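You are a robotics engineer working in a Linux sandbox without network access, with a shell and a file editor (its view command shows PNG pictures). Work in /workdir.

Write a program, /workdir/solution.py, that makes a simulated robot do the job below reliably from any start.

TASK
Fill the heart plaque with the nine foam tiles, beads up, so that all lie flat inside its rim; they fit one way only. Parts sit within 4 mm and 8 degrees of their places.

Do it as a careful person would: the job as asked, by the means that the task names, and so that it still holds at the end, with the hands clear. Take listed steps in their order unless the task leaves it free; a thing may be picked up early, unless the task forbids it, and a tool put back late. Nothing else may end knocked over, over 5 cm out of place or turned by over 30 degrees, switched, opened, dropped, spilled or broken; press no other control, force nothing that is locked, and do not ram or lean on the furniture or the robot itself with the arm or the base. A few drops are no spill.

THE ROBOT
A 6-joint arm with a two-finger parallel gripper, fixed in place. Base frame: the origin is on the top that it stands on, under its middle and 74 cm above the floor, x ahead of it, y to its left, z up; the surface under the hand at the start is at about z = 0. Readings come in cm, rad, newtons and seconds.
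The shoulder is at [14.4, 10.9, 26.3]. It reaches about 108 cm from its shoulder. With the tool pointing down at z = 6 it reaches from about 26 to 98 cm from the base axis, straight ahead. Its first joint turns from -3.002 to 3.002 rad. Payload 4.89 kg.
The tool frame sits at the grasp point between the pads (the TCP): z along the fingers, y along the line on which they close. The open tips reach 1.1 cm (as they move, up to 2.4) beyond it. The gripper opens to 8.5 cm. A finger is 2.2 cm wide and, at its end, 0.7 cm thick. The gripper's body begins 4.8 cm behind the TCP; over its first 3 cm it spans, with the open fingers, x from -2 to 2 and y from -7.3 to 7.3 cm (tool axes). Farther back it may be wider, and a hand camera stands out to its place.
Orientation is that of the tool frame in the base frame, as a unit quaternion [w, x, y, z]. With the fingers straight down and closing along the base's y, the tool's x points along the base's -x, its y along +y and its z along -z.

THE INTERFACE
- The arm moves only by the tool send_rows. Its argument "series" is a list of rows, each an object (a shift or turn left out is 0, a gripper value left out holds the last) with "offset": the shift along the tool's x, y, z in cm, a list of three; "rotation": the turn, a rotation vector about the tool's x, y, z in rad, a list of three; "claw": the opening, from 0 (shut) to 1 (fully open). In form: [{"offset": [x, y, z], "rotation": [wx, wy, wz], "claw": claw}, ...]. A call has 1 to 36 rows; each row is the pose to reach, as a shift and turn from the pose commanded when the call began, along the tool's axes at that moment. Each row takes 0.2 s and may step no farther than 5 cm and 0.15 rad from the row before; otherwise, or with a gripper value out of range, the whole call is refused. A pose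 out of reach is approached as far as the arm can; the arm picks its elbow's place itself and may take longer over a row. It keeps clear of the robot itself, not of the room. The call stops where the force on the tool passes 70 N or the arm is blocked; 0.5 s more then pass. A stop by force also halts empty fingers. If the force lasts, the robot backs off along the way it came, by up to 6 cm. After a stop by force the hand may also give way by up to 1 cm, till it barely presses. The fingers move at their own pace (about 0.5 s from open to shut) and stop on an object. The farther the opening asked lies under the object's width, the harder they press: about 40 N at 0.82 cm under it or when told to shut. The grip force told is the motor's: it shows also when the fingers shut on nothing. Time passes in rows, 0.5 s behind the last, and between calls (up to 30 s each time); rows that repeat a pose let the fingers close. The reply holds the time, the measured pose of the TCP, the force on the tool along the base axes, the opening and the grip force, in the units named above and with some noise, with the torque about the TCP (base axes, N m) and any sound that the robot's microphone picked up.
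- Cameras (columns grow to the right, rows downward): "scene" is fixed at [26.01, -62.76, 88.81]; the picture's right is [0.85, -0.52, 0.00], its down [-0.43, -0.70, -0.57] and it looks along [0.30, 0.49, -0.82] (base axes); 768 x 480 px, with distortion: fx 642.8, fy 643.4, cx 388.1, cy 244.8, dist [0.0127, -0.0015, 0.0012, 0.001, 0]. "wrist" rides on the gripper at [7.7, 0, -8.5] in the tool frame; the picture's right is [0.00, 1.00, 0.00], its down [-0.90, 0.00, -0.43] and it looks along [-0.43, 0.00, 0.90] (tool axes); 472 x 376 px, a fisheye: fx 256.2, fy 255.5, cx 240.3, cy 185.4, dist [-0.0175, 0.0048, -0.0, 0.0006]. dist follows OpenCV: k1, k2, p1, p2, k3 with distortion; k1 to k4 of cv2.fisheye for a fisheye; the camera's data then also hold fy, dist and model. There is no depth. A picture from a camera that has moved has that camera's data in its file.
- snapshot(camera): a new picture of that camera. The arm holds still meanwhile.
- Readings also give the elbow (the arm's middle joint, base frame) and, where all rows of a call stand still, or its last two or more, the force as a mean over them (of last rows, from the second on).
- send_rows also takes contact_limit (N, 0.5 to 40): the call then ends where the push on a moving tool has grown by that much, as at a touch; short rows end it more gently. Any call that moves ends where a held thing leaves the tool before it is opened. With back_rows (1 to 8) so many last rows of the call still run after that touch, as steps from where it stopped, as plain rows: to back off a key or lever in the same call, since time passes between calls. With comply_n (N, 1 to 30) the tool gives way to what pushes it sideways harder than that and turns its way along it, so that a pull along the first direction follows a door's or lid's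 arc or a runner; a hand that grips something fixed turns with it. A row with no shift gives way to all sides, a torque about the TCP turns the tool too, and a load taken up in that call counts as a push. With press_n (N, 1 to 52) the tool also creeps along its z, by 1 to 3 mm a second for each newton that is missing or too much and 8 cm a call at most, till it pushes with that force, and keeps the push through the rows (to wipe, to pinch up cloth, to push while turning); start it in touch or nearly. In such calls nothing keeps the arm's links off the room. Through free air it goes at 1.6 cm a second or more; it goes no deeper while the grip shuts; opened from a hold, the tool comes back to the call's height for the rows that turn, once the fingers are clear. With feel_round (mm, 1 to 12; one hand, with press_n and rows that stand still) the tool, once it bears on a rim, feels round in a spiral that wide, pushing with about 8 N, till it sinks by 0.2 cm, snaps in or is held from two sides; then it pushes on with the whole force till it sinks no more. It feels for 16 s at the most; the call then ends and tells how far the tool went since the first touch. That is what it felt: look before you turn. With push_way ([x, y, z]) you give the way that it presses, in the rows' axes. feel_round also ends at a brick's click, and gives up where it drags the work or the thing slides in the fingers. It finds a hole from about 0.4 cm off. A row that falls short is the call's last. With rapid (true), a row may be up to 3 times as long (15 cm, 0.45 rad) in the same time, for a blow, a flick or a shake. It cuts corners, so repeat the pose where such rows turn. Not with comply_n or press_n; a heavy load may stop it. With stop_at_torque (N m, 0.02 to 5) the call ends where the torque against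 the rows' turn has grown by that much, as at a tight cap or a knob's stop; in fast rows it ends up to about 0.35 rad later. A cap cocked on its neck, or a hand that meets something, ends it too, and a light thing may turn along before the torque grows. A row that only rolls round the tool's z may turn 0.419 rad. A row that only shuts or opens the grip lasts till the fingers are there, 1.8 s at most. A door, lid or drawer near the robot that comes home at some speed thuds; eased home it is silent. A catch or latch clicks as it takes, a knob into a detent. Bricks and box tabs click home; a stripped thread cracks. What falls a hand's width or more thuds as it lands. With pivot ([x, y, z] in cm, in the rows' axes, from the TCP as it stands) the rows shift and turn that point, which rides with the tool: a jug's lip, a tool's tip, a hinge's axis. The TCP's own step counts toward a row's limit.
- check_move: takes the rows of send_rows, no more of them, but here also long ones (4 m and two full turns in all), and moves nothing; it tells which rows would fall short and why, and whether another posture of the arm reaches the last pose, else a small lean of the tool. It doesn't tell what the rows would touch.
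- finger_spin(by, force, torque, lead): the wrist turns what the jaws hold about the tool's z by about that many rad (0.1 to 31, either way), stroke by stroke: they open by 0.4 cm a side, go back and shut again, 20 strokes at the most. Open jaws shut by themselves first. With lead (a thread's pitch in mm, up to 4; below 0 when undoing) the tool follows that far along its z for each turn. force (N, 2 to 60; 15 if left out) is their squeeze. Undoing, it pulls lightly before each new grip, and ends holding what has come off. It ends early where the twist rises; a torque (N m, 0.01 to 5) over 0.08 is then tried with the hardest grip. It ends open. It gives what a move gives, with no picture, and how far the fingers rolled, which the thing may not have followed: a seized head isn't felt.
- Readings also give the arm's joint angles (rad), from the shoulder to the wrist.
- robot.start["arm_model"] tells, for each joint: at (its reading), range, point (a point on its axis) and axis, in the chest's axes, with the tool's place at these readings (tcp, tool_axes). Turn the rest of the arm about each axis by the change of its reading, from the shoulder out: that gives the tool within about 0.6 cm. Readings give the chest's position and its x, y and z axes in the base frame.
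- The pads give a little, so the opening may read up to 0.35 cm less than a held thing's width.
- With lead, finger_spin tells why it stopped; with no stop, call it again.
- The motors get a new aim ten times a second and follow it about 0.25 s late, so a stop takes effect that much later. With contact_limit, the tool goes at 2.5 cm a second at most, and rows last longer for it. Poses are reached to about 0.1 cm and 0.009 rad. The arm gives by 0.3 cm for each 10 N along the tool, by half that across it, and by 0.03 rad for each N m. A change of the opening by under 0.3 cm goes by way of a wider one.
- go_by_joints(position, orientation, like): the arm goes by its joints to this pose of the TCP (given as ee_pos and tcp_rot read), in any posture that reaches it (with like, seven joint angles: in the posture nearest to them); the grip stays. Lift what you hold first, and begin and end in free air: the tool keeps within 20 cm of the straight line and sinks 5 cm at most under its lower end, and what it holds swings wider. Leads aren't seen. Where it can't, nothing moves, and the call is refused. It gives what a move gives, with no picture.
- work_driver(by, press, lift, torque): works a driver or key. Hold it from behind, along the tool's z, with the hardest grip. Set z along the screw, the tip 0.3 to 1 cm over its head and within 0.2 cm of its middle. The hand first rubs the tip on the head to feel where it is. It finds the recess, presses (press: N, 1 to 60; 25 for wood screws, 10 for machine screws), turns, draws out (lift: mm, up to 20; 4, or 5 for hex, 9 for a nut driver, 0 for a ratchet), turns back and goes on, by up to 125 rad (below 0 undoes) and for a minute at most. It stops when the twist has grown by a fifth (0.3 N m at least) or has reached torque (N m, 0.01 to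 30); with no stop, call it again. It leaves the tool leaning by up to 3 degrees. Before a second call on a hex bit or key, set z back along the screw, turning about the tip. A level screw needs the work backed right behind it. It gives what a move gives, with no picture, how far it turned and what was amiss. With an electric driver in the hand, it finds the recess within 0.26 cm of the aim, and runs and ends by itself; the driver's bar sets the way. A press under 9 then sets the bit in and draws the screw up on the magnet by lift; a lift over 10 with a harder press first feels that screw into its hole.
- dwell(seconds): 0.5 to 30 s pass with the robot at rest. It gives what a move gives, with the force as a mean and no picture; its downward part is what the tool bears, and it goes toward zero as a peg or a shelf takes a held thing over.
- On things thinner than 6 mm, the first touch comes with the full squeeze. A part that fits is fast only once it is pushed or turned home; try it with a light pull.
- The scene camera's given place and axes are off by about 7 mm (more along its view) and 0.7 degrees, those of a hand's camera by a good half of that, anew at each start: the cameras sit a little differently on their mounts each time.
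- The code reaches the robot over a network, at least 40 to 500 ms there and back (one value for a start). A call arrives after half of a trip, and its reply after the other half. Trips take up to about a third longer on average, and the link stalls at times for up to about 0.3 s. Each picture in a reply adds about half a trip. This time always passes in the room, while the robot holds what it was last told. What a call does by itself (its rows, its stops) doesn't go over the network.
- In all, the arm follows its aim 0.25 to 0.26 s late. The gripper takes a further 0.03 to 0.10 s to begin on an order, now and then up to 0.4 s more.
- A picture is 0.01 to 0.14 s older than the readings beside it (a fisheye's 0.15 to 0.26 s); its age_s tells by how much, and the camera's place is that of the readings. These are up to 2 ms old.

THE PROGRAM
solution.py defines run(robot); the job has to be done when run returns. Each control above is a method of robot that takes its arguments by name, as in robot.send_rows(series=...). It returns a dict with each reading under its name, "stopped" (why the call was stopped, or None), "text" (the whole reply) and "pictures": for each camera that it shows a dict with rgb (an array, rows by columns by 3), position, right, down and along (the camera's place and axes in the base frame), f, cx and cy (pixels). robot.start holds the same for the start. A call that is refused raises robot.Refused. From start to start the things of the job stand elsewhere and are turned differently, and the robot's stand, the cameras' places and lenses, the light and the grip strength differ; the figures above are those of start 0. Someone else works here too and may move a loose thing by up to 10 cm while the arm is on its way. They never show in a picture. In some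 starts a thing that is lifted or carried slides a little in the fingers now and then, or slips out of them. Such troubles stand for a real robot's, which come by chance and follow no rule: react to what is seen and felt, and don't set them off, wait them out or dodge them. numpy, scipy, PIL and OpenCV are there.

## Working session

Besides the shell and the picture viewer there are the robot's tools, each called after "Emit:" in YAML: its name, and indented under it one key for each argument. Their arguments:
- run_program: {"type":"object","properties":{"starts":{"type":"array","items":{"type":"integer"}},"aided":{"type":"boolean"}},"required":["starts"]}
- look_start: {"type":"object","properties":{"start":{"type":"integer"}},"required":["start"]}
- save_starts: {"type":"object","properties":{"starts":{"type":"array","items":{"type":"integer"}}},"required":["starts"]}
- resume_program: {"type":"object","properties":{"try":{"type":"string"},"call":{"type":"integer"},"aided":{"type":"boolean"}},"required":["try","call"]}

Start 0 reads:
clock: 0.0
ee_pos: [46.86, -14.5, 31.01]
tcp_rot: [0.0, 0.0, 1.0, 0.0]
contact_force: [-0.7, 0.1, -1.2]
wrist_torque: [-0.02, 0.02, -0.01]
width: 8.52
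gripper_force: 0.0
joint angles: [-0.654, -0.134, 0.0, 2.049, 1.915, 1.571, -0.654]
elbow: [1.82, 3.87, 68.49]
chest position: [0.01, -0.01, 26.31]
chest axes: [[1.0, 0.0, 0.0], [0.0, 1.0, 0.0], [0.0, 0.0, 1.0]]
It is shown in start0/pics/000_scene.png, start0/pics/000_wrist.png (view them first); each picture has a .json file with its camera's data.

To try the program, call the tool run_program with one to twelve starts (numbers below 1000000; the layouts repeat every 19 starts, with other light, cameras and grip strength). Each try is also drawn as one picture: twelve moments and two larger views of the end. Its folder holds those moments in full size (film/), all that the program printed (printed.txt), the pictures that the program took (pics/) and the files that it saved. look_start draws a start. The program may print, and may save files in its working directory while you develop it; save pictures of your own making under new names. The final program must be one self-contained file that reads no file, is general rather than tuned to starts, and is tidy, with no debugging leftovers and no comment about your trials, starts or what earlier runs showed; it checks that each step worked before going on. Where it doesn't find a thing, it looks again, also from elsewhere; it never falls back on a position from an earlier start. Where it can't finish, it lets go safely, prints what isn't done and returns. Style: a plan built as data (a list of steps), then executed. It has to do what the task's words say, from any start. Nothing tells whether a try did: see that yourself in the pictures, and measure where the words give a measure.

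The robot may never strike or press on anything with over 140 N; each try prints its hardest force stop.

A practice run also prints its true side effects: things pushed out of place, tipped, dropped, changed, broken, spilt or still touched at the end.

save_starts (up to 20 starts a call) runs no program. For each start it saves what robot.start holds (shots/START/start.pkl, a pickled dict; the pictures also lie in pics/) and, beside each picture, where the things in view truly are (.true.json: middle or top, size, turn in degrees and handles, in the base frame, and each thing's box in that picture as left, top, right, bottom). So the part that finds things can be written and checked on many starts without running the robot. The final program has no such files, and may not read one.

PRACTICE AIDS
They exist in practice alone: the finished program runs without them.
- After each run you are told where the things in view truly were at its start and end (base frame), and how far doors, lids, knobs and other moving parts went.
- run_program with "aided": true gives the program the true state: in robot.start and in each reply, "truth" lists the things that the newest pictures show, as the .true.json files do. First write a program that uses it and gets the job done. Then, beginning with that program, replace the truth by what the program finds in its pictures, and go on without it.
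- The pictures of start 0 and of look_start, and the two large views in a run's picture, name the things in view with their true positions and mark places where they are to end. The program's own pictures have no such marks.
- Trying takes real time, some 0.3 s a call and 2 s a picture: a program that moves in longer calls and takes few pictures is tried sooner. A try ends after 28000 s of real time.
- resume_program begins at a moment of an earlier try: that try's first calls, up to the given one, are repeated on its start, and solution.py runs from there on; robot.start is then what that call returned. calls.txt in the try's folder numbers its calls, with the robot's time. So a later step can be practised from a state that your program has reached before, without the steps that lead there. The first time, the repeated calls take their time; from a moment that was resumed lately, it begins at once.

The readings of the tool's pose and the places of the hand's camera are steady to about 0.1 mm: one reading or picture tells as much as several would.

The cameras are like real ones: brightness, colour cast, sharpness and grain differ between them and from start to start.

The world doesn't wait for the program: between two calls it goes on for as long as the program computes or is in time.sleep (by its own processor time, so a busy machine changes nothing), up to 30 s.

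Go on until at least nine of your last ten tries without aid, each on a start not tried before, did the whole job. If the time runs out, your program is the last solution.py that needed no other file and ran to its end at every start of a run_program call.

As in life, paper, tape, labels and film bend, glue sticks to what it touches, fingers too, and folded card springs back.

```bash
cd /workdir; ls -laR . | head -50; cat start0/pics/*.json; nproc; free -g; python3 -c "import cv2, scipy, numpy; print(cv2.__version__, scipy.__version__, numpy.__version__)"; python3 --version
```

```text
.:
total 16
drwxr-xr-x  4 agent agent 4096 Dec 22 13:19 .
drwxr-xr-x 22 root  root  4096 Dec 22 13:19 ..
drwxr-xr-x  2 agent agent 4096 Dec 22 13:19 pics
drwxr-xr-x  3 agent agent 4096 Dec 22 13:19 start0

./pics:
total 8
drwxr-xr-x 2 agent agent 4096 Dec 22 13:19 .
drwxr-xr-x 4 agent agent 4096 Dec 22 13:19 ..

./start0:
total 12
drwxr-xr-x 3 agent agent 4096 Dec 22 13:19 .
drwxr-xr-x 4 agent agent 4096 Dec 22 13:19 ..
drwxr-xr-x 2 agent agent 4096 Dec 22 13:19 pics

./start0/pics:
total 684
drwxr-xr-x 2 agent agent   4096 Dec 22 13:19 .
drwxr-xr-x 3 agent agent   4096 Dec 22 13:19 ..
-rw-r--r-- 1 agent agent    272 Jan  1  1970 000_scene.json
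-rw-r--r-- 1 agent agent 444196 Jan  1  1970 000_scene.png
-rw-r--r-- 1 agent agent    268 Jan  1  1970 000_wrist.json
-rw-r--r-- 1 agent agent 237072 Jan  1  1970 000_wrist.png
{"position": [26.01, -62.76, 88.81], "right": [0.8532, -0.5216, 0.0], "down": [-0.4283, -0.7005, -0.5709], "along": [0.2978, 0.4871, -0.821], "f": 642.8, "cx": 388.1, "cy": 244.8, "fy": 643.4, "dist": [0.0127, -0.0015, 0.0012, 0.001, 0], "model": "radial", "age_s": 0.105}{"position": [39.03, -14.49, 39.48], "right": [0.0007, 1.0, -0.0003], "down": [0.9027, -0.0005, 0.4303], "along": [0.4303, -0.0006, -0.9027], "f": 256.2, "cx": 240.3, "cy": 185.4, "fy": 255.5, "dist": [-0.0175, 0.0048, -0.0, 0.0006], "model": "fisheye", "age_s": 0.21}2
               total        used        free      shared  buff/cache   available
Mem:               3           0           3           0           0           3
Swap:              0           0           0
4.12.0 1.16.1 2.3.5
Python 3.13.15
```

View /workdir/start0/pics/000_scene.png

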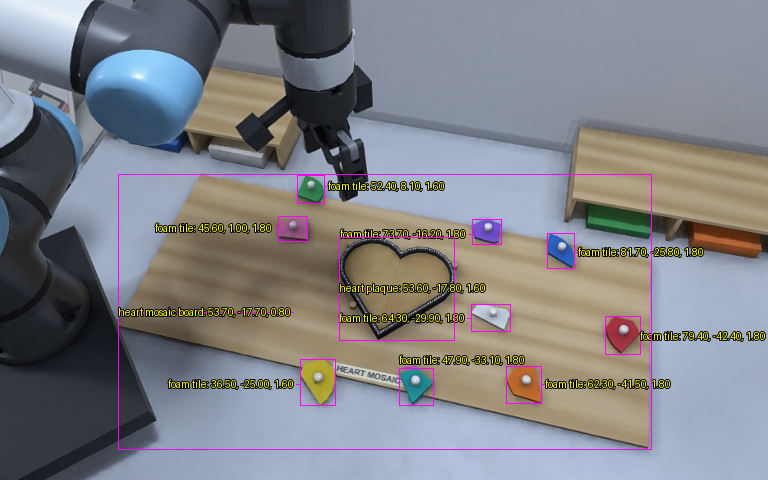

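View /workdir/start0/pics/000_wrist.png

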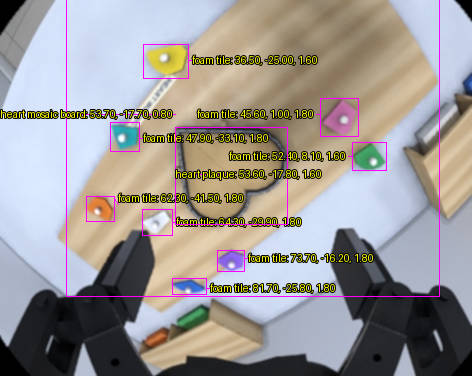

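Emit:
save_starts:
  starts: [0,1,2,3,4,5,6,7,8,9,10,11,12,13,14,15,16,17,18,19]

```text
shots/0: start.pkl, pics/000_scene.true.json, pics/000_wrist.true.json
shots/1: start.pkl, pics/000_scene.true.json, pics/000_wrist.true.json
shots/2: start.pkl, pics/000_scene.true.json, pics/000_wrist.true.json
shots/3: start.pkl, pics/000_scene.true.json, pics/000_wrist.true.json
shots/4: start.pkl, pics/000_scene.true.json, pics/000_wrist.true.json
shots/5: start.pkl, pics/000_scene.true.json, pics/000_wrist.true.json
shots/6: start.pkl, pics/000_scene.true.json, pics/000_wrist.true.json
shots/7: start.pkl, pics/000_scene.true.json, pics/000_wrist.true.json
shots/8: start.pkl, pics/000_scene.true.json, pics/000_wrist.true.json
shots/9: start.pkl, pics/000_scene.true.json, pics/000_wrist.true.json
shots/10: start.pkl, pics/000_scene.true.json, pics/000_wrist.true.json
shots/11: start.pkl, pics/000_scene.true.json, pics/000_wrist.true.json
shots/12: start.pkl, pics/000_scene.true.json, pics/000_wrist.true.json
shots/13: start.pkl, pics/000_scene.true.json, pics/000_wrist.true.json
shots/14: start.pkl, pics/000_scene.true.json, pics/000_wrist.true.json
shots/15: start.pkl, pics/000_scene.true.json, pics/000_wrist.true.json
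shots/16: start.pkl, pics/000_scene.true.json, pics/000_wrist.true.json
shots/17: start.pkl, pics/000_scene.true.json, pics/000_wrist.true.json
shots/18: start.pkl, pics/000_scene.true.json, pics/000_wrist.true.json
shots/19: start.pkl, pics/000_scene.true.json, pics/000_wrist.true.json
```

```bash
cd /workdir; ls shots/0 shots/0/pics; cat shots/0/pics/000_scene.true.json; echo; python3 -c "
import pickle
d=pickle.load(open('shots/0/start.pkl','rb'))
for k,v in d.items():
    if k=='pictures':
        for c,p in v.items():
            print(c,{a:(b if a!='rgb' else b.shape) for a,b in p.items()})
    else: print(k,v)
"
```

```text
shots/0:
pics
start.pkl

shots/0/pics:
000_scene.json
000_scene.png
000_scene.true.json
000_wrist.json
000_wrist.png
000_wrist.true.json
{"time_s": 0.0, "things": [{"name": "foam tile", "centre": [79.4, -42.4, 1.8], "size": [4.5, 5.9, 2.0], "yaw": 107.0, "tilt": 0, "foot_top_z": [0.8, 2.9], "box": [605, 316, 640, 354]}, {"name": "foam tile", "centre": [36.5, -25.0, 1.6], "size": [5.1, 6.1, 2.0], "yaw": -162.0, "tilt": 10, "foot_top_z": [0.0, 3.2], "box": [300, 359, 335, 405]}, {"name": "foam tile", "centre": [81.7, -25.8, 1.8], "size": [4.4, 5.9, 2.0], "yaw": -154.0, "tilt": 0, "foot_top_z": [0.8, 2.9], "box": [547, 233, 574, 268]}, {"name": "foam tile", "centre": [52.4, 8.1, 1.6], "size": [4.7, 7.4, 2.0], "yaw": -26.0, "tilt": 11, "foot_top_z": [-0.2, 3.4], "box": [297, 175, 324, 203]}, {"name": "foam tile", "centre": [62.3, -41.5, 1.8], "size": [5.6, 5.6, 2.0], "yaw": 112.0, "tilt": 0, "foot_top_z": [0.8, 2.9], "box": [506, 366, 541, 403]}, {"name": "foam tile", "centre": [73.7, -16.2, 1.8], "size": [4.9, 5.1, 2.0], "yaw": -27.0, "tilt": 0, "foot_top_z": [0.8, 2.9], "box": [472, 219, 501, 244]}, {"name": "foam tile", "centre": [45.6, 1.0, 1.8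], "size": [5.8, 5.7, 2.0], "yaw": -87.0, "tilt": 0, "foot_top_z": [0.8, 2.9], "box": [278, 216, 307, 241]}, {"name": "foam tile", "centre": [47.9, -33.1, 1.8], "size": [5.1, 5.4, 2.0], "yaw": -52.0, "tilt": 0, "foot_top_z": [0.8, 2.9], "box": [399, 368, 433, 405]}, {"name": "foam tile", "centre": [64.3, -29.9, 1.8], "size": [5.1, 5.8, 2.0], "yaw": -110.0, "tilt": 0, "foot_top_z": [0.8, 2.9], "box": [471, 304, 510, 331]}, {"name": "heart plaque", "centre": [53.6, -17.8, 1.6], "size": [18.8, 17.7, 1.5], "yaw": -45.0, "tilt": 0, "foot_top_z": [0.8, 2.3], "box": [339, 237, 454, 340]}, {"name": "heart mosaic board", "centre": [53.7, -17.7, 0.8], "size": [80.0, 32.0, 1.6], "yaw": -45.0, "tilt": 0, "foot_top_z": [0.0, 1.6], "box": [118, 174, 651, 449]}]}
stopped None
text clock: 0.0
ee_pos: [46.86, -14.5, 31.01]
tcp_rot: [0.0, 0.0, 1.0, 0.0]
contact_force: [-0.7, 0.1, -1.2]
wrist_torque: [-0.02, 0.02, -0.01]
width: 8.52
gripper_force: 0.0
joint angles: [-0.654, -0.134, 0.0, 2.049, 1.915, 1.571, -0.654]
elbow: [1.82, 3.87, 68.49]
chest position: [0.01, -0.01, 26.31]
chest axes: [[1.0, 0.0, 0.0], [0.0, 1.0, 0.0], [0.0, 0.0, 1.0]]
clock 0.0
ee_pos [46.86, -14.5, 31.01]
tcp_rot [0.0, 0.0, 1.0, 0.0]
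contact_force [-0.7, 0.1, -1.2]
wrist_torque [-0.02, 0.02, -0.01]
width 8.52
gripper_force 0.0
joint angles [-0.654, -0.134, 0.0, 2.049, 1.915, 1.571, -0.654]
elbow [1.82, 3.87, 68.49]
chest position [0.01, -0.01, 26.31]
chest axes [[1.0, 0.0, 0.0], [0.0, 1.0, 0.0], [0.0, 0.0, 1.0]]
scene {'position': array([ 26.01, -62.76,  88.81]), 'right': array([ 0.8532, -0.5216,  0.    ]), 'down': array([-0.4283, -0.7005, -0.5709]), 'along': array([ 0.2978,  0.4871, -0.821 ]), 'f': 642.8, 'cx': 388.1, 'cy': 244.8, 'fy': 643.4, 'dist': array([ 0.0127, -0.0015,  0.0012,  0.001 ,  0.    ]), 'model': 'radial', 'age_s': 0.105, 'rgb': (480, 768, 3)}
wrist {'position': array([ 39.03, -14.49,  39.48]), 'right': array([ 7.e-04,  1.e+00, -3.e-04]), 'down': array([ 9.027e-01, -5.000e-04,  4.303e-01]), 'along': array([ 4.303e-01, -6.000e-04, -9.027e-01]), 'f': 256.2, 'cx': 240.3, 'cy': 185.4, 'fy': 255.5, 'dist': array([-0.0175,  0.0048, -0.    ,  0.0006]), 'model': 'fisheye', 'age_s': 0.21, 'rgb': (376, 472, 3)}
arm_model {'at': [-0.65467, -0.13474, 0.0, 2.04832, 1.91393, 1.57115, -0.65485], 'range': [[-2.96706, 2.96706], [-1.65806, 1.95477], [0.0, 0.0], [0.03491, 2.86234], [-1.15192, 4.76475], [-2.96706, 2.96706], [-3.05433, 3.05433]], 'point': [[6.0, 0.0, 0.0], [14.4, 10.95, 0.0], [14.4, 10.95, 0.0], [1.9, 4.03, 42.12], [31.18, -18.45, 28.94], [38.92, -8.38, 28.94], [46.85, -14.47, 18.95]], 'axis': [[0.0, 0.0, 1.0], [0.609, 0.7932, 0.0], [0.0, 0.0, 0.0], [0.609, 0.7932, 0.0], [-0.609, -0.7932, 0.0], [-0.7932, 0.609, -0.0003], [0.0001, -0.0005, -1.0]], 'slides': [False, False, False, False, False, False, False], 'tcp': [46.85, -14.48, 4.74], 'tool_axes': [[-1.0, -0.0001, -0.0001], [-0.0001, 1.0, -0.0005], [0.0001, -0.0005, -1.0]]}
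```

```bash
cd /workdir; mkdir -p tmp; python3 -c "
import cv2,numpy as np
ims=[cv2.imread(f'shots/{i}/pics/000_scene.png') for i in range(20)]
for k in range(0,20,6):
    s=ims[k:k+6]
    while len(s)<6: s.append(s[0]*0)
    cv2.imwrite(f'tmp/m{k}.png',np.vstack([np.hstack(s[j:j+2]) for j in (0,2,4)]))
"
```

```text
(no output)
```

View /workdir/tmp/m0.png

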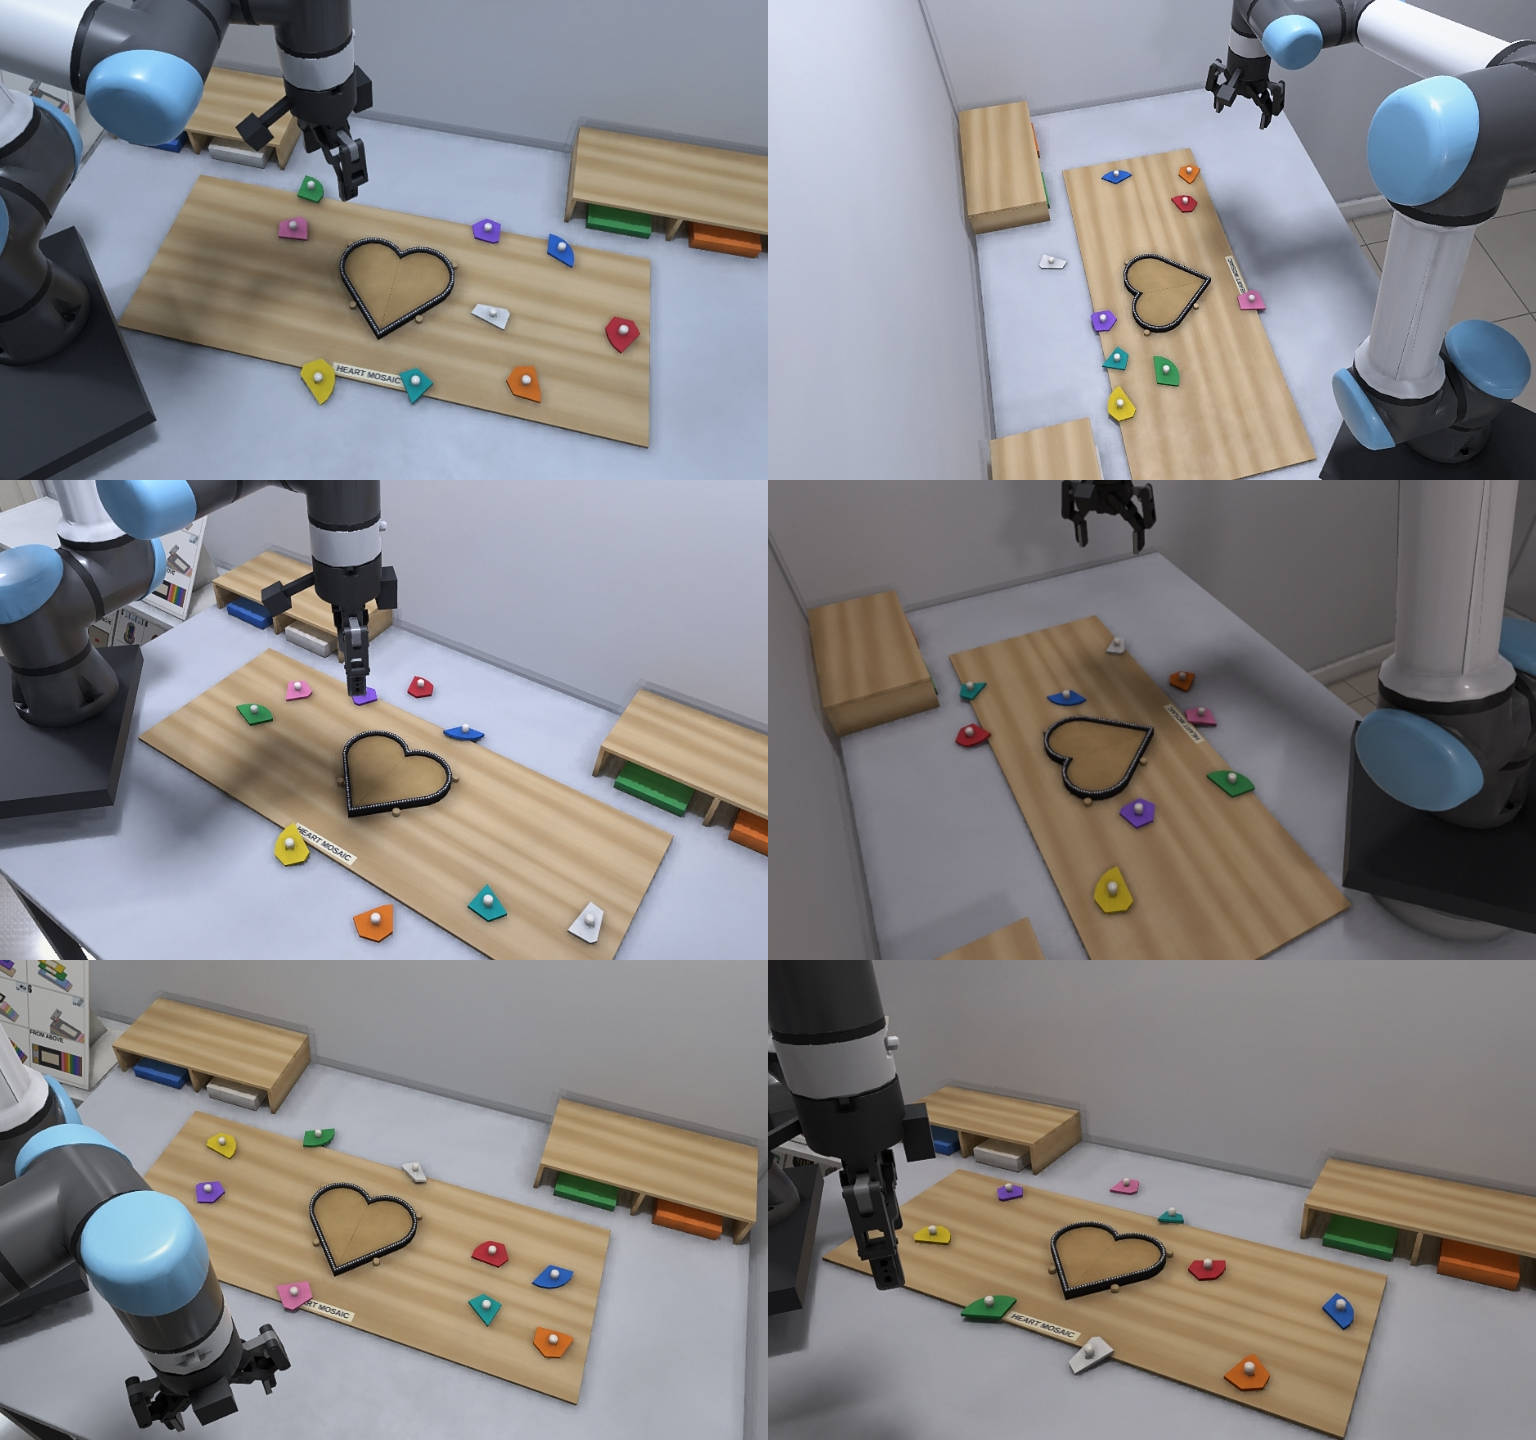

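```bash
cd /workdir; python3 -c "
import json,pickle
for i in range(20):
    t=json.load(open(f'shots/{i}/pics/000_scene.true.json'))['things']
    d=pickle.load(open(f'shots/{i}/start.pkl','rb'))
    print(i,d['ee_pos'],d['tcp_rot'],d['scene']['position'],d['scene']['f'],d['scene']['rgb'].shape,d['wrist']['f'],d['wrist']['rgb'].shape,d['wrist']['model'])
    print('   ',[(x['size'][0],x['size'][1]) for x in t if x['name']=='foam tile'])
    print('   ',[(x['centre'][0],x['centre'][1],x['centre'][2],x['tilt']) for x in t if x['name']=='foam tile'])
    print('   ',[(x['name'],x['centre'],x['size'],x['yaw']) for x in t if x['name']!='foam tile'])
"
```

```text
Traceback (most recent call last):
  File "<string>", line 6, in <module>
    print(i,d['ee_pos'],d['tcp_rot'],d['scene']['position'],d['scene']['f'],d['scene']['rgb'].shape,d['wrist']['f'],d['wrist']['rgb'].shape,d['wrist']['model'])
                                     ~^^^^^^^^^
KeyError: 'scene'
```

View /workdir/tmp/m6.png

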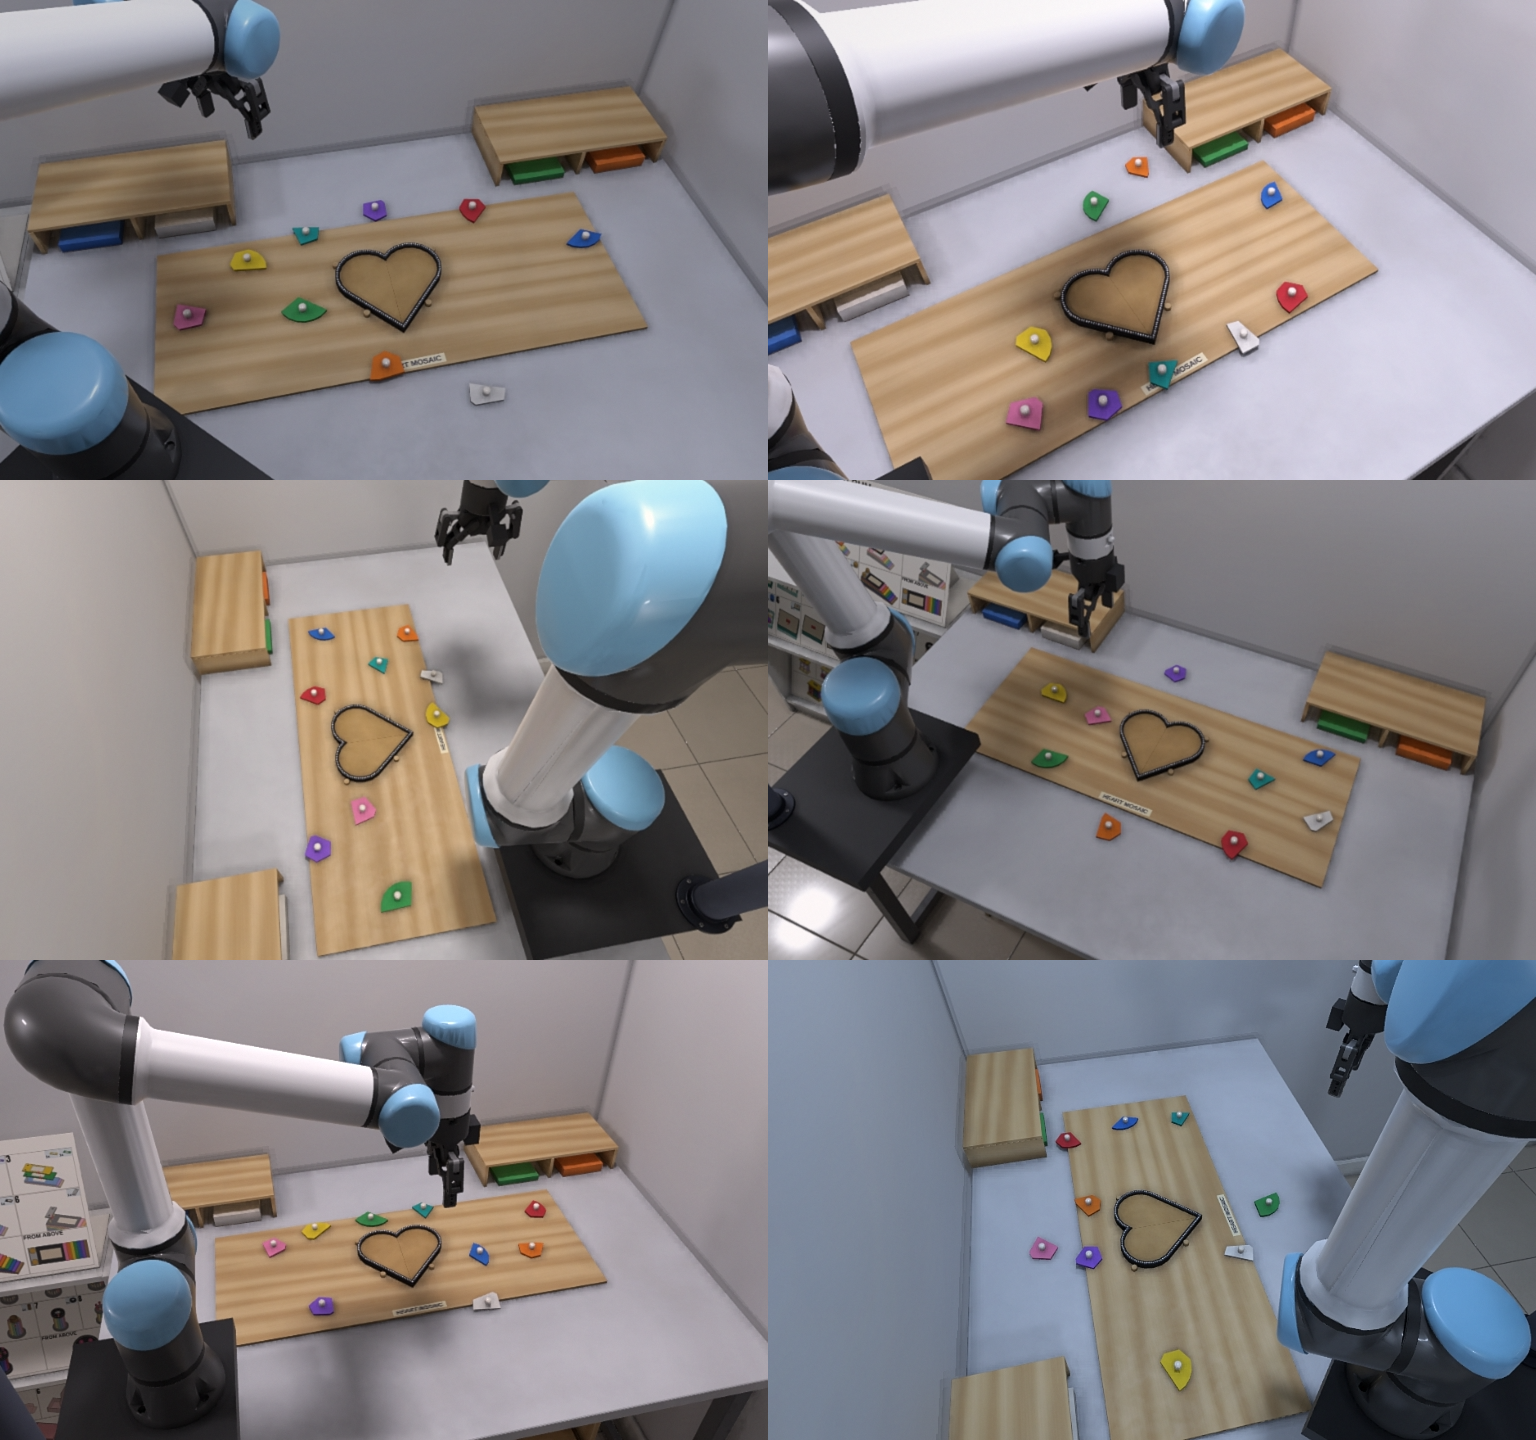

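View /workdir/tmp/m12.png

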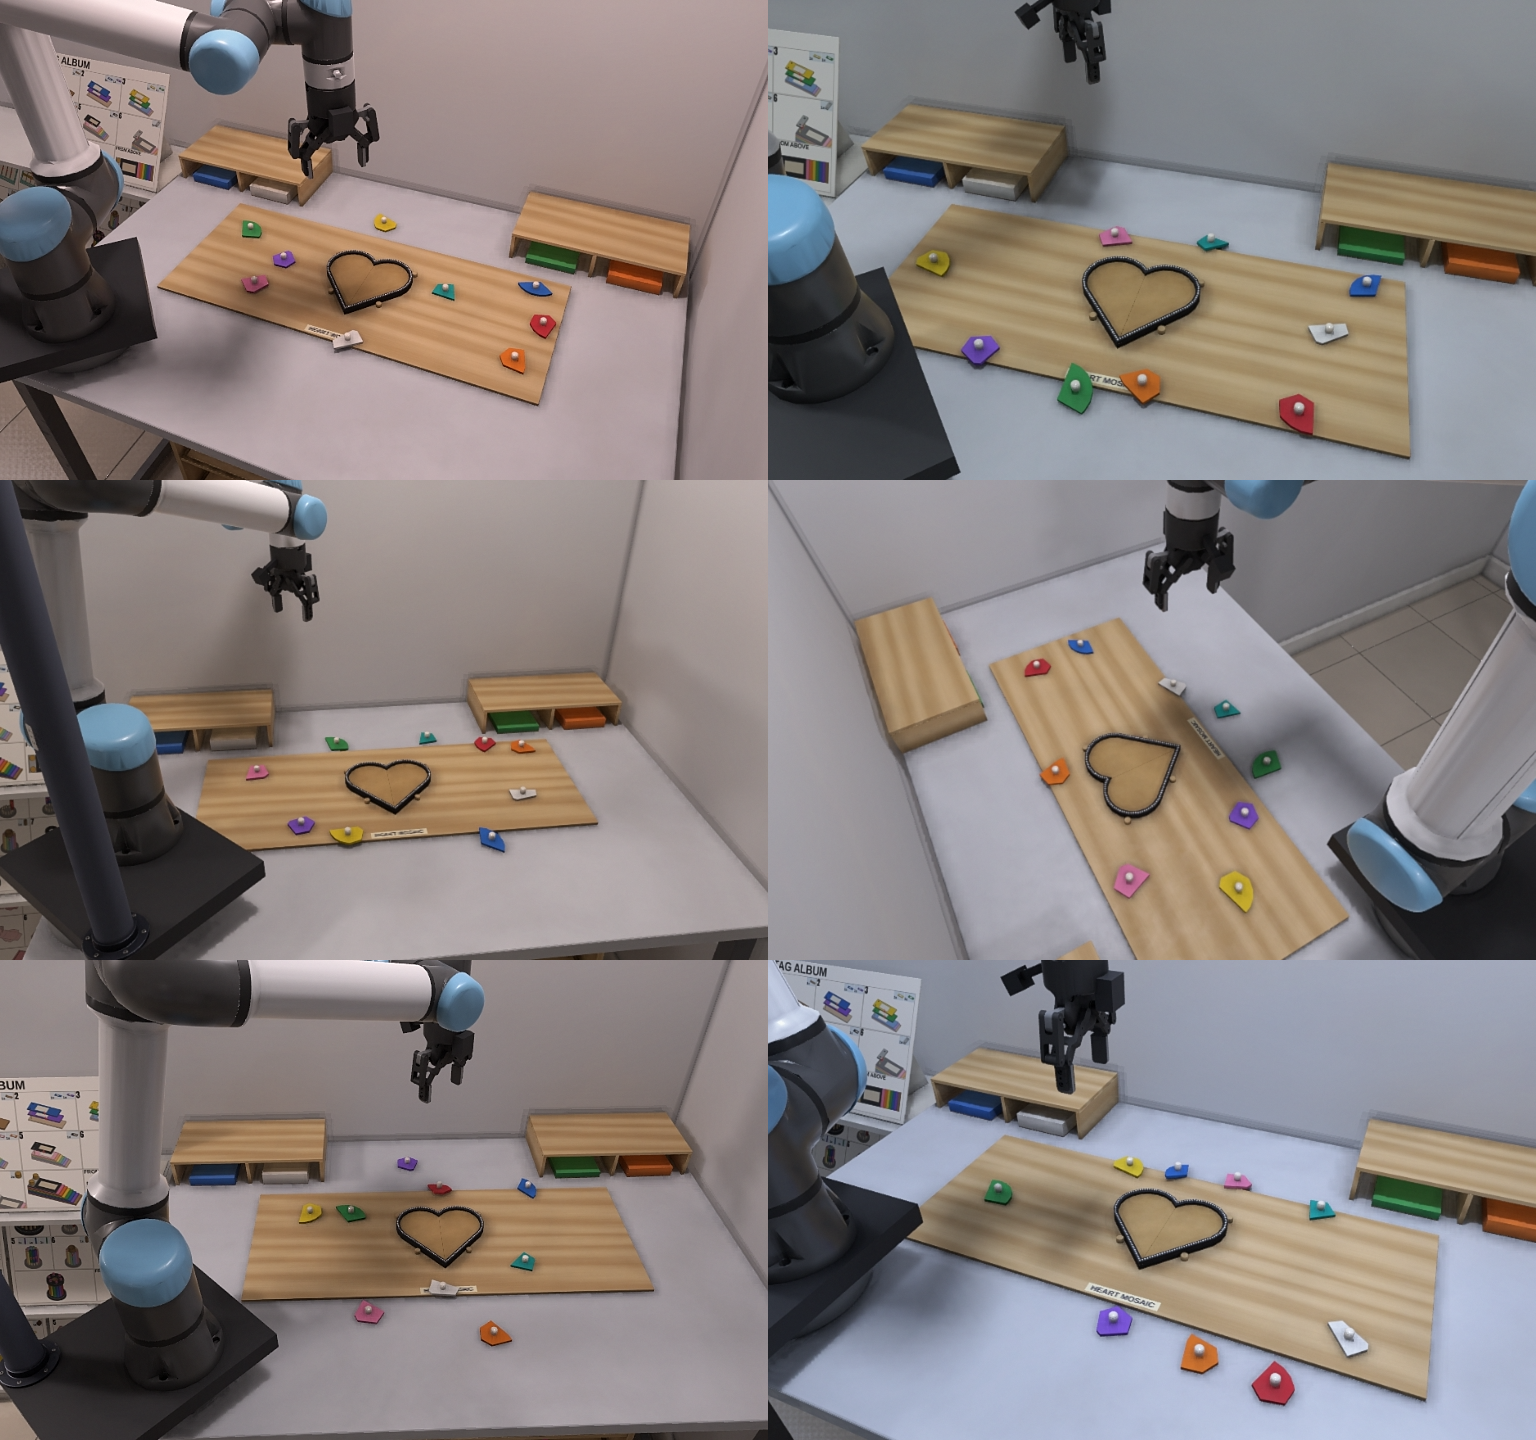

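```bash
cd /workdir; python3 -c "
import json,pickle
for i in range(20):
    t=json.load(open(f'shots/{i}/pics/000_scene.true.json'))['things']
    d=pickle.load(open(f'shots/{i}/start.pkl','rb')); p=d['pictures']
    print(i,d['ee_pos'],d['tcp_rot'],p['scene']['position'],p['scene']['f'],p['scene']['rgb'].shape,p['wrist']['f'],p['wrist']['rgb'].shape,p['wrist']['model'])
    if i<4: print('   ',[(x['size'][0],x['size'][1]) for x in t if x['name']=='foam tile'])
    print('   ',' '.join('%g,%g,%g/%d'%(x['centre'][0],x['centre'][1],x['centre'][2],x['tilt']) for x in t if x['name']=='foam tile'))
    print('   ',[(x['name'],x['centre'],x['size'],x['yaw']) for x in t if x['name']!='foam tile'])
"
```

```text
0 [46.86, -14.5, 31.01] [0.0, 0.0, 1.0, 0.0] [ 26.01 -62.76  88.81] 642.8 (480, 768, 3) 256.2 (376, 472, 3) fisheye
    [(4.5, 5.9), (5.1, 6.1), (4.4, 5.9), (4.7, 7.4), (5.6, 5.6), (4.9, 5.1), (5.8, 5.7), (5.1, 5.4), (5.1, 5.8)]
    79.4,-42.4,1.8/0 36.5,-25,1.6/10 81.7,-25.8,1.8/0 52.4,8.1,1.6/11 62.3,-41.5,1.8/0 73.7,-16.2,1.8/0 45.6,1,1.8/0 47.9,-33.1,1.8/0 64.3,-29.9,1.8/0
    [('heart plaque', [53.6, -17.8, 1.6], [18.8, 17.7, 1.5], -45.0), ('heart mosaic board', [53.7, -17.7, 0.8], [80.0, 32.0, 1.6], -45.0)]
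1 [33.9, 51.93, 31.61] [0.0, 0.0, 1.0, 0.0] [-55.    17.31 111.23] 647.7 (480, 768, 3) 256.2 (376, 472, 3) fisheye
    [(4.5, 5.9), (5.1, 6.1), (4.4, 5.9), (4.7, 7.4), (5.6, 5.6), (4.9, 5.1), (5.8, 5.7), (5.1, 5.4), (5.1, 5.8)]
    33.2,62.6,1.8/0 -15.8,48.4,1.8/0 32.3,80.8,1.8/0 -5.8,45,1.8/0 42,66,1.8/0 -2.6,61.3,1.8/0 16.5,37.7,1.8/0 -8.6,54.5,1.8/0 4.5,79.2,1/0
    [('heart plaque', [10.8, 53.6, 1.6], [18.8, 17.7, 1.5], 45.0), ('heart mosaic board', [10.6, 53.7, 0.8], [80.0, 32.0, 1.6], 45.0)]
2 [49.14, -22.45, 27.68] [0.0, 0.0, 1.0, 0.0] [ 43.22 -86.88  75.34] 644.1 (480, 768, 3) 256.2 (376, 472, 3) fisheye
    [(4.5, 5.9), (5.1, 6.1), (4.4, 5.9), (4.7, 7.4), (5.6, 5.6), (4.9, 5.1), (5.8, 5.7), (5.1, 5.4), (5.1, 5.8)]
    64.2,5.1,1/0 38.8,-28.2,1.5/10 68.9,-8.9,1.6/16 33.7,1.7,1.8/0 48.8,-41.1,1/0 53.3,3.5,1.8/0 41.3,6.8,1.8/0 63.9,-41.5,1.8/0 75.2,-46.2,1.8/0
    [('heart plaque', [53.6, -17.8, 1.6], [18.8, 17.7, 1.5], -45.0), ('heart mosaic board', [53.7, -17.7, 0.8], [80.0, 32.0, 1.6], -45.0)]
3 [27.69, 55.3, 27.02] [0.0, -0.001, 1.0, 0.0] [-53.84  23.72  66.48] 568.8 (480, 768, 3) 256.2 (376, 472, 3) fisheye
    [(4.5, 5.9), (5.1, 6.1), (4.4, 5.9), (4.7, 7.4), (5.6, 5.6), (4.9, 5.1), (5.8, 5.7), (5.1, 5.4), (5.1, 5.8)]
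    4.2,73.2,1.5/10 -17.1,40,1.8/0 17.5,61.4,1.8/0 5.9,29.3,1.8/0 29.6,42.6,1/0 -3.8,41,1.8/0 19.8,37,1.4/10 15.1,78.9,1.8/0 36,58.7,1.8/0
    [('heart plaque', [7.2, 50.0, 1.6], [18.8, 17.7, 1.5], 45.0), ('heart mosaic board', [7.1, 50.2, 0.8], [80.0, 32.0, 1.6], 45.0)]
4 [47.06, 27.25, 25.13] [0.0, 0.0, 1.0, 0.0] [75.53 32.83 88.84] 647.7 (480, 768, 3) 256.2 (376, 472, 3) fisheye
    30.6,72.3,1.8/0 -10.5,38.9,1.8/0 38.8,79,1.8/0 -5.5,56,1.5/9 47.7,72.9,1.8/0 -0.7,33.7,1.8/0 24.4,40.4,1.8/0 39.2,66.1,1.8/0 9.7,69,1.7/16
    []
5 [29.3, -43.53, 27.2] [0.0, 0.0, 1.0, 0.0] [ 35.14 -95.3   59.55] 647.7 (480, 768, 3) 256.2 (376, 472, 3) fisheye
    68.8,-24.8,1.8/0 30.7,-1.3,1.8/0 81.9,-39.5,1.8/0 37,-22.4,1.8/0 64.8,-45.3,1.8/0 44.5,8.4,1.8/0 65,4.7,1/0 68.7,-8.8,1.6/16 47.9,-36.2,1.6/11
    [('heart mosaic board', [53.7, -17.7, 0.8], [80.0, 32.0, 1.6], -45.0)]
6 [48.71, 15.16, 30.01] [0.0, 0.0, 1.0, 0.0] [ -2.09 -45.49  91.97] 647.7 (480, 768, 3) 256.2 (376, 472, 3) fisheye
    77.6,-13.2,1.8/0 44.4,14.1,1.8/0 82.4,-34.1,1.8/0 41.7,-0.7,1.8/0 40.1,-18.3,1.8/0 67.9,2.6,1/0 30.4,14.8,1.8/0 55.4,9.6,1.8/0 45.5,-33.1,1/0
    [('white paper pad', [49.1, 33.6, 1.5], [10.5, 14.8, 3.0], -46.0), ('heart plaque', [53.6, -10.8, 1.6], [18.8, 17.7, 1.5], -45.0), ('heart mosaic board', [53.7, -10.6, 0.8], [80.0, 32.0, 1.6], -45.0), ('blue paper pad', [37.1, 45.6, 1.1], [10.5, 14.8, 2.2], -46.0)]
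7 [57.3, 29.65, 32.78] [0.001, 0.0, 1.0, 0.0] [ 22.76 -27.81  86.28] 647.7 (480, 768, 3) 256.2 (376, 472, 3) fisheye
    74,12.7,1.8/0 34.7,26.1,1.8/0 85.4,32.7,1.8/0 56.6,47.9,1/0 69.2,52.6,1/0 38.9,11.7,1.8/0 28.7,15.7,1.8/0 49.2,11.4,1.8/0 62.5,10.4,1.8/0
    [('heart plaque', [50.5, 25.3, 1.6], [18.8, 17.7, 1.5], 0.0), ('heart mosaic board', [50.5, 25.5, 0.8], [80.0, 32.0, 1.6], 0.0)]
8 [53.06, 8.28, 33.04] [0.0, 0.001, 1.0, 0.0] [-15.37  36.36  90.12] 464.2 (480, 768, 3) 256.2 (376, 472, 3) fisheye
    49.8,41.9,1.8/0 39.2,15.2,1.8/0 68.2,38.4,1.8/0 2.4,31.3,1.8/0 64.7,16.6,1.8/0 13.9,44.6,1.8/0 19.9,35.4,1.8/0 55.8,25.7,1.8/0 50.3,13.6,1.6/14
    [('heart mosaic board', [35.5, 30.5, 0.8], [80.0, 32.0, 1.6], 0.0), ('heart plaque', [35.5, 30.3, 1.6], [18.8, 17.7, 1.5], 0.0)]
9 [32.06, 32.96, 30.59] [0.0, 0.001, 1.0, 0.0] [ 78.07 -46.74 110.01] 647.7 (480, 768, 3) 256.2 (376, 472, 3) fisheye
    67.9,16,1.8/0 18.2,35.5,1.8/0 77.4,42.7,1.8/0 26.6,19,1.8/0 44.4,9.7,1/0 40.5,53.3,1/0 30.6,33.1,1.8/0 68.3,32.1,1.8/0 81.1,27.8,1.8/0
    [('heart plaque', [45.5, 30.3, 1.6], [18.8, 17.7, 1.5], 0.0), ('heart mosaic board', [45.5, 30.5, 0.8], [80.0, 32.0, 1.6], 0.0), ('white paper pad', [11.0, 58.5, 1.5], [10.5, 14.8, 3.0], -1.0)]
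10 [53.27, 14.04, 32.84] [0.0, 0.0, 1.0, 0.0] [ 27.46 -68.51  99.23] 647.7 (480, 768, 3) 256.2 (376, 472, 3) fisheye
    84.7,39.1,1.8/0 33,43.4,1.8/0 67.1,27.7,1.8/0 46.3,44.2,1.8/0 78.6,27.1,1.8/0 31.6,20.2,1.8/0 23.1,39.8,1.8/0 58.6,44.9,1.8/0 64,13.6,1.5/26
    [('heart plaque', [50.5, 30.3, 1.6], [18.8, 17.7, 1.5], 0.0), ('heart mosaic board', [50.5, 30.5, 0.8], [80.0, 32.0, 1.6], 0.0)]
11 [32.99, -38.01, 29.04] [0.0, 0.0, 1.0, 0.0] [22.65 39.21 80.58] 484.8 (480, 768, 3) 256.2 (376, 472, 3) fisheye
    85.2,-19.9,1.8/0 35.7,12.5,1.8/0 77.3,-32.3,1.8/0 37.6,-28.5,1/0 69.4,-6.7,1.8/0 61,3.3,1.8/0 70.4,6,1/0 67,-41.4,1.8/0 36.8,-13.4,1.8/0
    [('heart mosaic board', [53.7, -10.6, 0.8], [80.0, 32.0, 1.6], -45.0)]
12 [16.61, 47.76, 35.2] [0.0, 0.0, 1.0, 0.0] [104.83  20.83  92.72] 647.7 (480, 768, 3) 256.2 (376, 472, 3) fisheye
    34.9,81.4,1.8/0 -7.9,66.2,1/0 25.7,85.7,1.8/0 -17.1,36.6,1.8/0 40.6,72.2,1.8/0 -3.7,40.8,1.8/0 1.1,33.1,1.8/0 19.5,68.3,1.8/0 24.2,45.5,1.8/0
    [('heart plaque', [10.8, 53.6, 1.6], [18.8, 17.7, 1.5], 45.0), ('heart mosaic board', [10.6, 53.7, 0.8], [80.0, 32.0, 1.6], 45.0)]
13 [54.46, 28.54, 24.99] [0.001, 0.0, 1.0, 0.0] [ 15.01 -65.45  72.48] 647.7 (480, 768, 3) 256.2 (376, 472, 3) fisheye
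    55.4,-31.5,1.8/0 22.5,21.1,1.8/0 79.8,-18.3,1.8/0 32.2,-13.4,1.6/11 39.7,-17.5,1.8/0 23.2,-0.5,1.8/0 51.2,11.6,1.8/0 65,2.5,1.6/14 68.3,-22.6,1.8/0
    [('white paper pad', [42.1, 40.7, 1.5], [10.5, 14.8, 3.0], -46.0), ('heart plaque', [46.5, -3.7, 1.6], [18.8, 17.7, 1.5], -45.0), ('heart mosaic board', [46.7, -3.5, 0.8], [80.0, 32.0, 1.6], -45.0), ('blue paper pad', [30.1, 52.7, 1.1], [10.5, 14.8, 2.2], -46.0)]
14 [59.01, 14.05, 31.84] [0.0, 0.001, 1.0, 0.0] [-36.43 -86.99  83.77] 647.7 (480, 768, 3) 256.2 (376, 472, 3) fisheye
    81.5,-24.5,1.8/0 36.5,-20.9,1.8/0 52.9,-43.2,1.5/8 60.5,4,1/0 86,-32.3,1.8/0 32.8,-11.8,1.8/0 39.6,9,1.8/0 75.8,-11.5,1/0 69.4,-40.9,1.8/0
    [('white paper pad', [49.1, 26.5, 1.5], [10.5, 14.8, 3.0], -46.0), ('heart plaque', [53.6, -17.8, 1.6], [18.8, 17.7, 1.5], -45.0), ('heart mosaic board', [53.7, -17.7, 0.8], [80.0, 32.0, 1.6], -45.0), ('blue paper pad', [37.1, 38.5, 1.1], [10.5, 14.8, 2.2], -46.0)]
15 [53.43, 16.64, 30.46] [0.0, 0.0, 1.0, 0.0] [-4.54 54.14 85.45] 536.4 (480, 768, 3) 256.2 (376, 472, 3) fisheye
    79,37.6,1.8/0 17.4,27.7,1.8/0 80.4,26.8,1.8/0 34.8,9,1/0 52.4,44.5,1.8/0 27.8,19.1,1.8/0 26.8,41.7,1.8/0 49.4,8,1/0 59.9,14.9,1.8/0
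    [('heart plaque', [45.5, 30.3, 1.6], [18.8, 17.7, 1.5], 0.0), ('heart mosaic board', [45.5, 30.5, 0.8], [80.0, 32.0, 1.6], 0.0)]
16 [8.88, 60.98, 33.42] [0.0, 0.0, 1.0, 0.0] [ 74.19 -23.61  93.84] 647.7 (480, 768, 3) 256.2 (376, 472, 3) fisheye
    3.4,69.8,1.7/18 -11.9,43.4,1.8/0 18.3,83.6,1.8/0 -5.4,49.5,1.8/0 37.4,44.7,1/0 -9,72.6,1/0 16.9,32.6,1/0 31,62.7,1.8/0 23.7,46.2,1.8/0
    [('heart plaque', [14.3, 57.1, 1.6], [18.8, 17.7, 1.5], 45.0), ('heart mosaic board', [14.1, 57.3, 0.8], [80.0, 32.0, 1.6], 45.0)]
17 [37.19, 24.69, 29.7] [0.0, 0.0, 1.0, 0.0] [ 74.53 -37.41  63.73] 610.8 (480, 768, 3) 256.2 (376, 472, 3) fisheye
    68.6,9.9,1/0 33.1,45.1,1.8/0 41.6,47.1,1.7/12 15.7,29.5,1.8/0 58.2,10.5,1/0 46.3,11.3,1/0 52,48.2,1.5/10 67,45,1.8/0 75.3,19.5,1.8/0
    [('heart plaque', [45.5, 30.3, 1.6], [18.8, 17.7, 1.5], 0.0), ('heart mosaic board', [45.5, 30.5, 0.8], [80.0, 32.0, 1.6], 0.0)]
18 [35.86, 43.96, 34.29] [0.0, 0.0, 1.0, 0.0] [ 86.76 -19.94  76.04] 551.9 (480, 768, 3) 256.2 (376, 472, 3) fisheye
    49.7,9.6,1/0 54.3,46.3,1.8/0 81,35.5,1.8/0 27.6,29.1,1.8/0 58.4,8,1/0 19.7,28.2,1.8/0 40.3,54.8,1/0 77.5,17.1,1.8/0 72.7,28.4,1.8/0
    [('heart plaque', [50.5, 30.3, 1.6], [18.8, 17.7, 1.5], 0.0), ('heart mosaic board', [50.5, 30.5, 0.8], [80.0, 32.0, 1.6], 0.0), ('white paper pad', [16.0, 58.5, 1.5], [10.5, 14.8, 3.0], -1.0)]
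19 [44.57, -36.16, 28.1] [0.0, 0.0, 1.0, 0.0] [ -0.21 -72.64  61.  ] 647.7 (480, 768, 3) 256.2 (376, 472, 3) fisheye
    79.4,-42.4,1.8/0 36.5,-25,1.6/10 81.7,-25.8,1.8/0 52.4,8.1,1.6/11 62.3,-41.5,1.8/0 73.7,-16.2,1.8/0 45.6,1,1.8/0 47.9,-33.1,1.8/0 64.3,-29.9,1.8/0
    [('heart mosaic board', [53.7, -17.7, 0.8], [80.0, 32.0, 1.6], -45.0), ('heart plaque', [53.6, -17.8, 1.6], [18.8, 17.7, 1.5], -45.0)]
```

Emit:
look_start:
  start: 3

```text
clock: 0.0
ee_pos: [27.69, 55.3, 27.02]
tcp_rot: [0.0, -0.001, 1.0, 0.0]
contact_force: [0.5, -1.0, -0.3]
wrist_torque: [0.0, -0.01, 0.02]
width: 8.5
gripper_force: 0.0
joint angles: [0.969, 0.286, 0.0, 1.7, 1.986, 1.571, 0.969]
elbow: [12.4, 10.45, 67.07]
chest position: [-0.01, 0.01, 26.31]
chest axes: [[1.0, 0.0002, 0.0], [-0.0002, 1.0, 0.0], [0.0, 0.0, 1.0]]
pictures: runs/002_start3/pics/000_scene.png, runs/002_start3/pics/000_wrist.png
```

View /workdir/runs/002_start3/pics/000_scene.png

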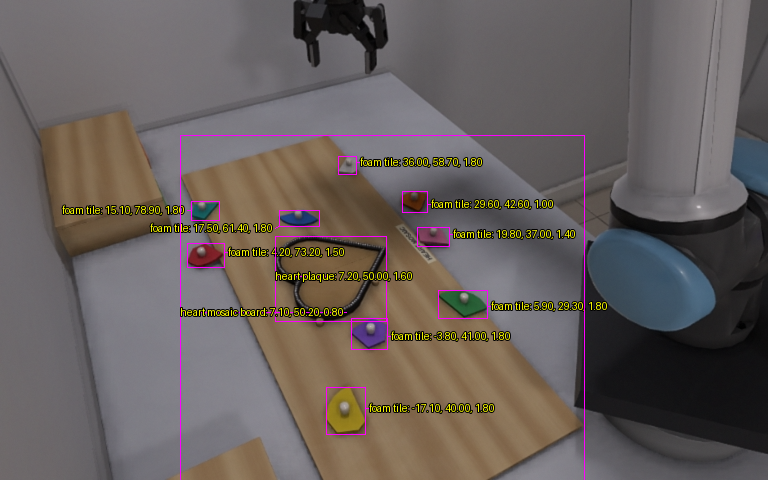

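```bash
cd /workdir; python3 -c "
import cv2,numpy as np
a=cv2.imread('shots/0/pics/000_wrist.png'); b=cv2.imread('shots/13/pics/000_scene.png')[230:370,290:460]
a=cv2.resize(a,None,fx=2,fy=2,interpolation=cv2.INTER_CUBIC); b=cv2.resize(b,(int(752*170/140),752),interpolation=cv2.INTER_CUBIC)
cv2.imwrite('tmp/a.png',np.hstack([a,b]))
"; cat shots/9/pics/000_wrist.true.json
```

```text
{"time_s": 0.0, "things": [{"name": "foam tile", "centre": [67.9, 16.0, 1.8], "size": [4.5, 5.9, 2.0], "yaw": 165.0, "tilt": 0, "foot_top_z": [0.8, 2.9], "box": [155, 278, 181, 296]}, {"name": "foam tile", "centre": [18.2, 35.5, 1.8], "size": [5.1, 6.1, 2.0], "yaw": -75.0, "tilt": 0, "foot_top_z": [0.8, 2.9], "box": [247, 16, 280, 58]}, {"name": "foam tile", "centre": [77.4, 42.7, 1.8], "size": [4.4, 5.9, 2.0], "yaw": -18.0, "tilt": 0, "foot_top_z": [0.8, 2.9], "box": [273, 305, 291, 321]}, {"name": "foam tile", "centre": [26.6, 19.0, 1.8], "size": [4.7, 7.4, 2.0], "yaw": -69.0, "tilt": 0, "foot_top_z": [0.8, 2.9], "box": [132, 73, 170, 116]}, {"name": "foam tile", "centre": [44.4, 9.7, 1.0], "size": [5.6, 5.6, 2.0], "yaw": -31.0, "tilt": 0, "foot_top_z": [0.0, 2.1], "box": [106, 185, 131, 210]}, {"name": "foam tile", "centre": [40.5, 53.3, 1.0], "size": [4.9, 5.1, 2.0], "yaw": -98.0, "tilt": 0, "foot_top_z": [0.0, 2.1], "box": [342, 159, 370, 188]}, {"name": "foam tile", "centre": [30.6, 33.1, 1.8], "size": [5.8, 5.7, 2.0], "yaw": -11.0, "tilt": 0, "foot_top_z": [0.8, 2.9], "box": [226, 96, 264, 135]}, {"name": "foam tile", "centre": [68.3, 32.1, 1.8], "size": [5.1, 5.4, 2.0], "yaw": 102.0, "tilt": 0, "foot_top_z": [0.8, 2.9], "box": [227, 283, 249, 298]}, {"name": "foam tile", "centre": [81.1, 27.8, 1.8], "size": [5.1, 5.8, 2.0], "yaw": 172.0, "tilt": 0, "foot_top_z": [0.8, 2.9], "box": [212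, 315, 233, 328]}, {"name": "heart plaque", "centre": [45.5, 30.3, 1.6], "size": [18.8, 17.7, 1.5], "yaw": 0.0, "tilt": 0, "foot_top_z": [0.8, 2.3], "box": [176, 149, 281, 248]}, {"name": "heart mosaic board", "centre": [45.5, 30.5, 0.8], "size": [80.0, 32.0, 1.6], "yaw": 0.0, "tilt": 0, "foot_top_z": [0.0, 1.6], "box": [105, -31, 348, 321]}, {"name": "white paper pad", "centre": [11.0, 58.5, 1.5], "size": [10.5, 14.8, 3.0], "yaw": -1.0, "tilt": 0, "foot_top_z": [0.0, 3.0], "box": [338, -34, 397, 43]}]}
```

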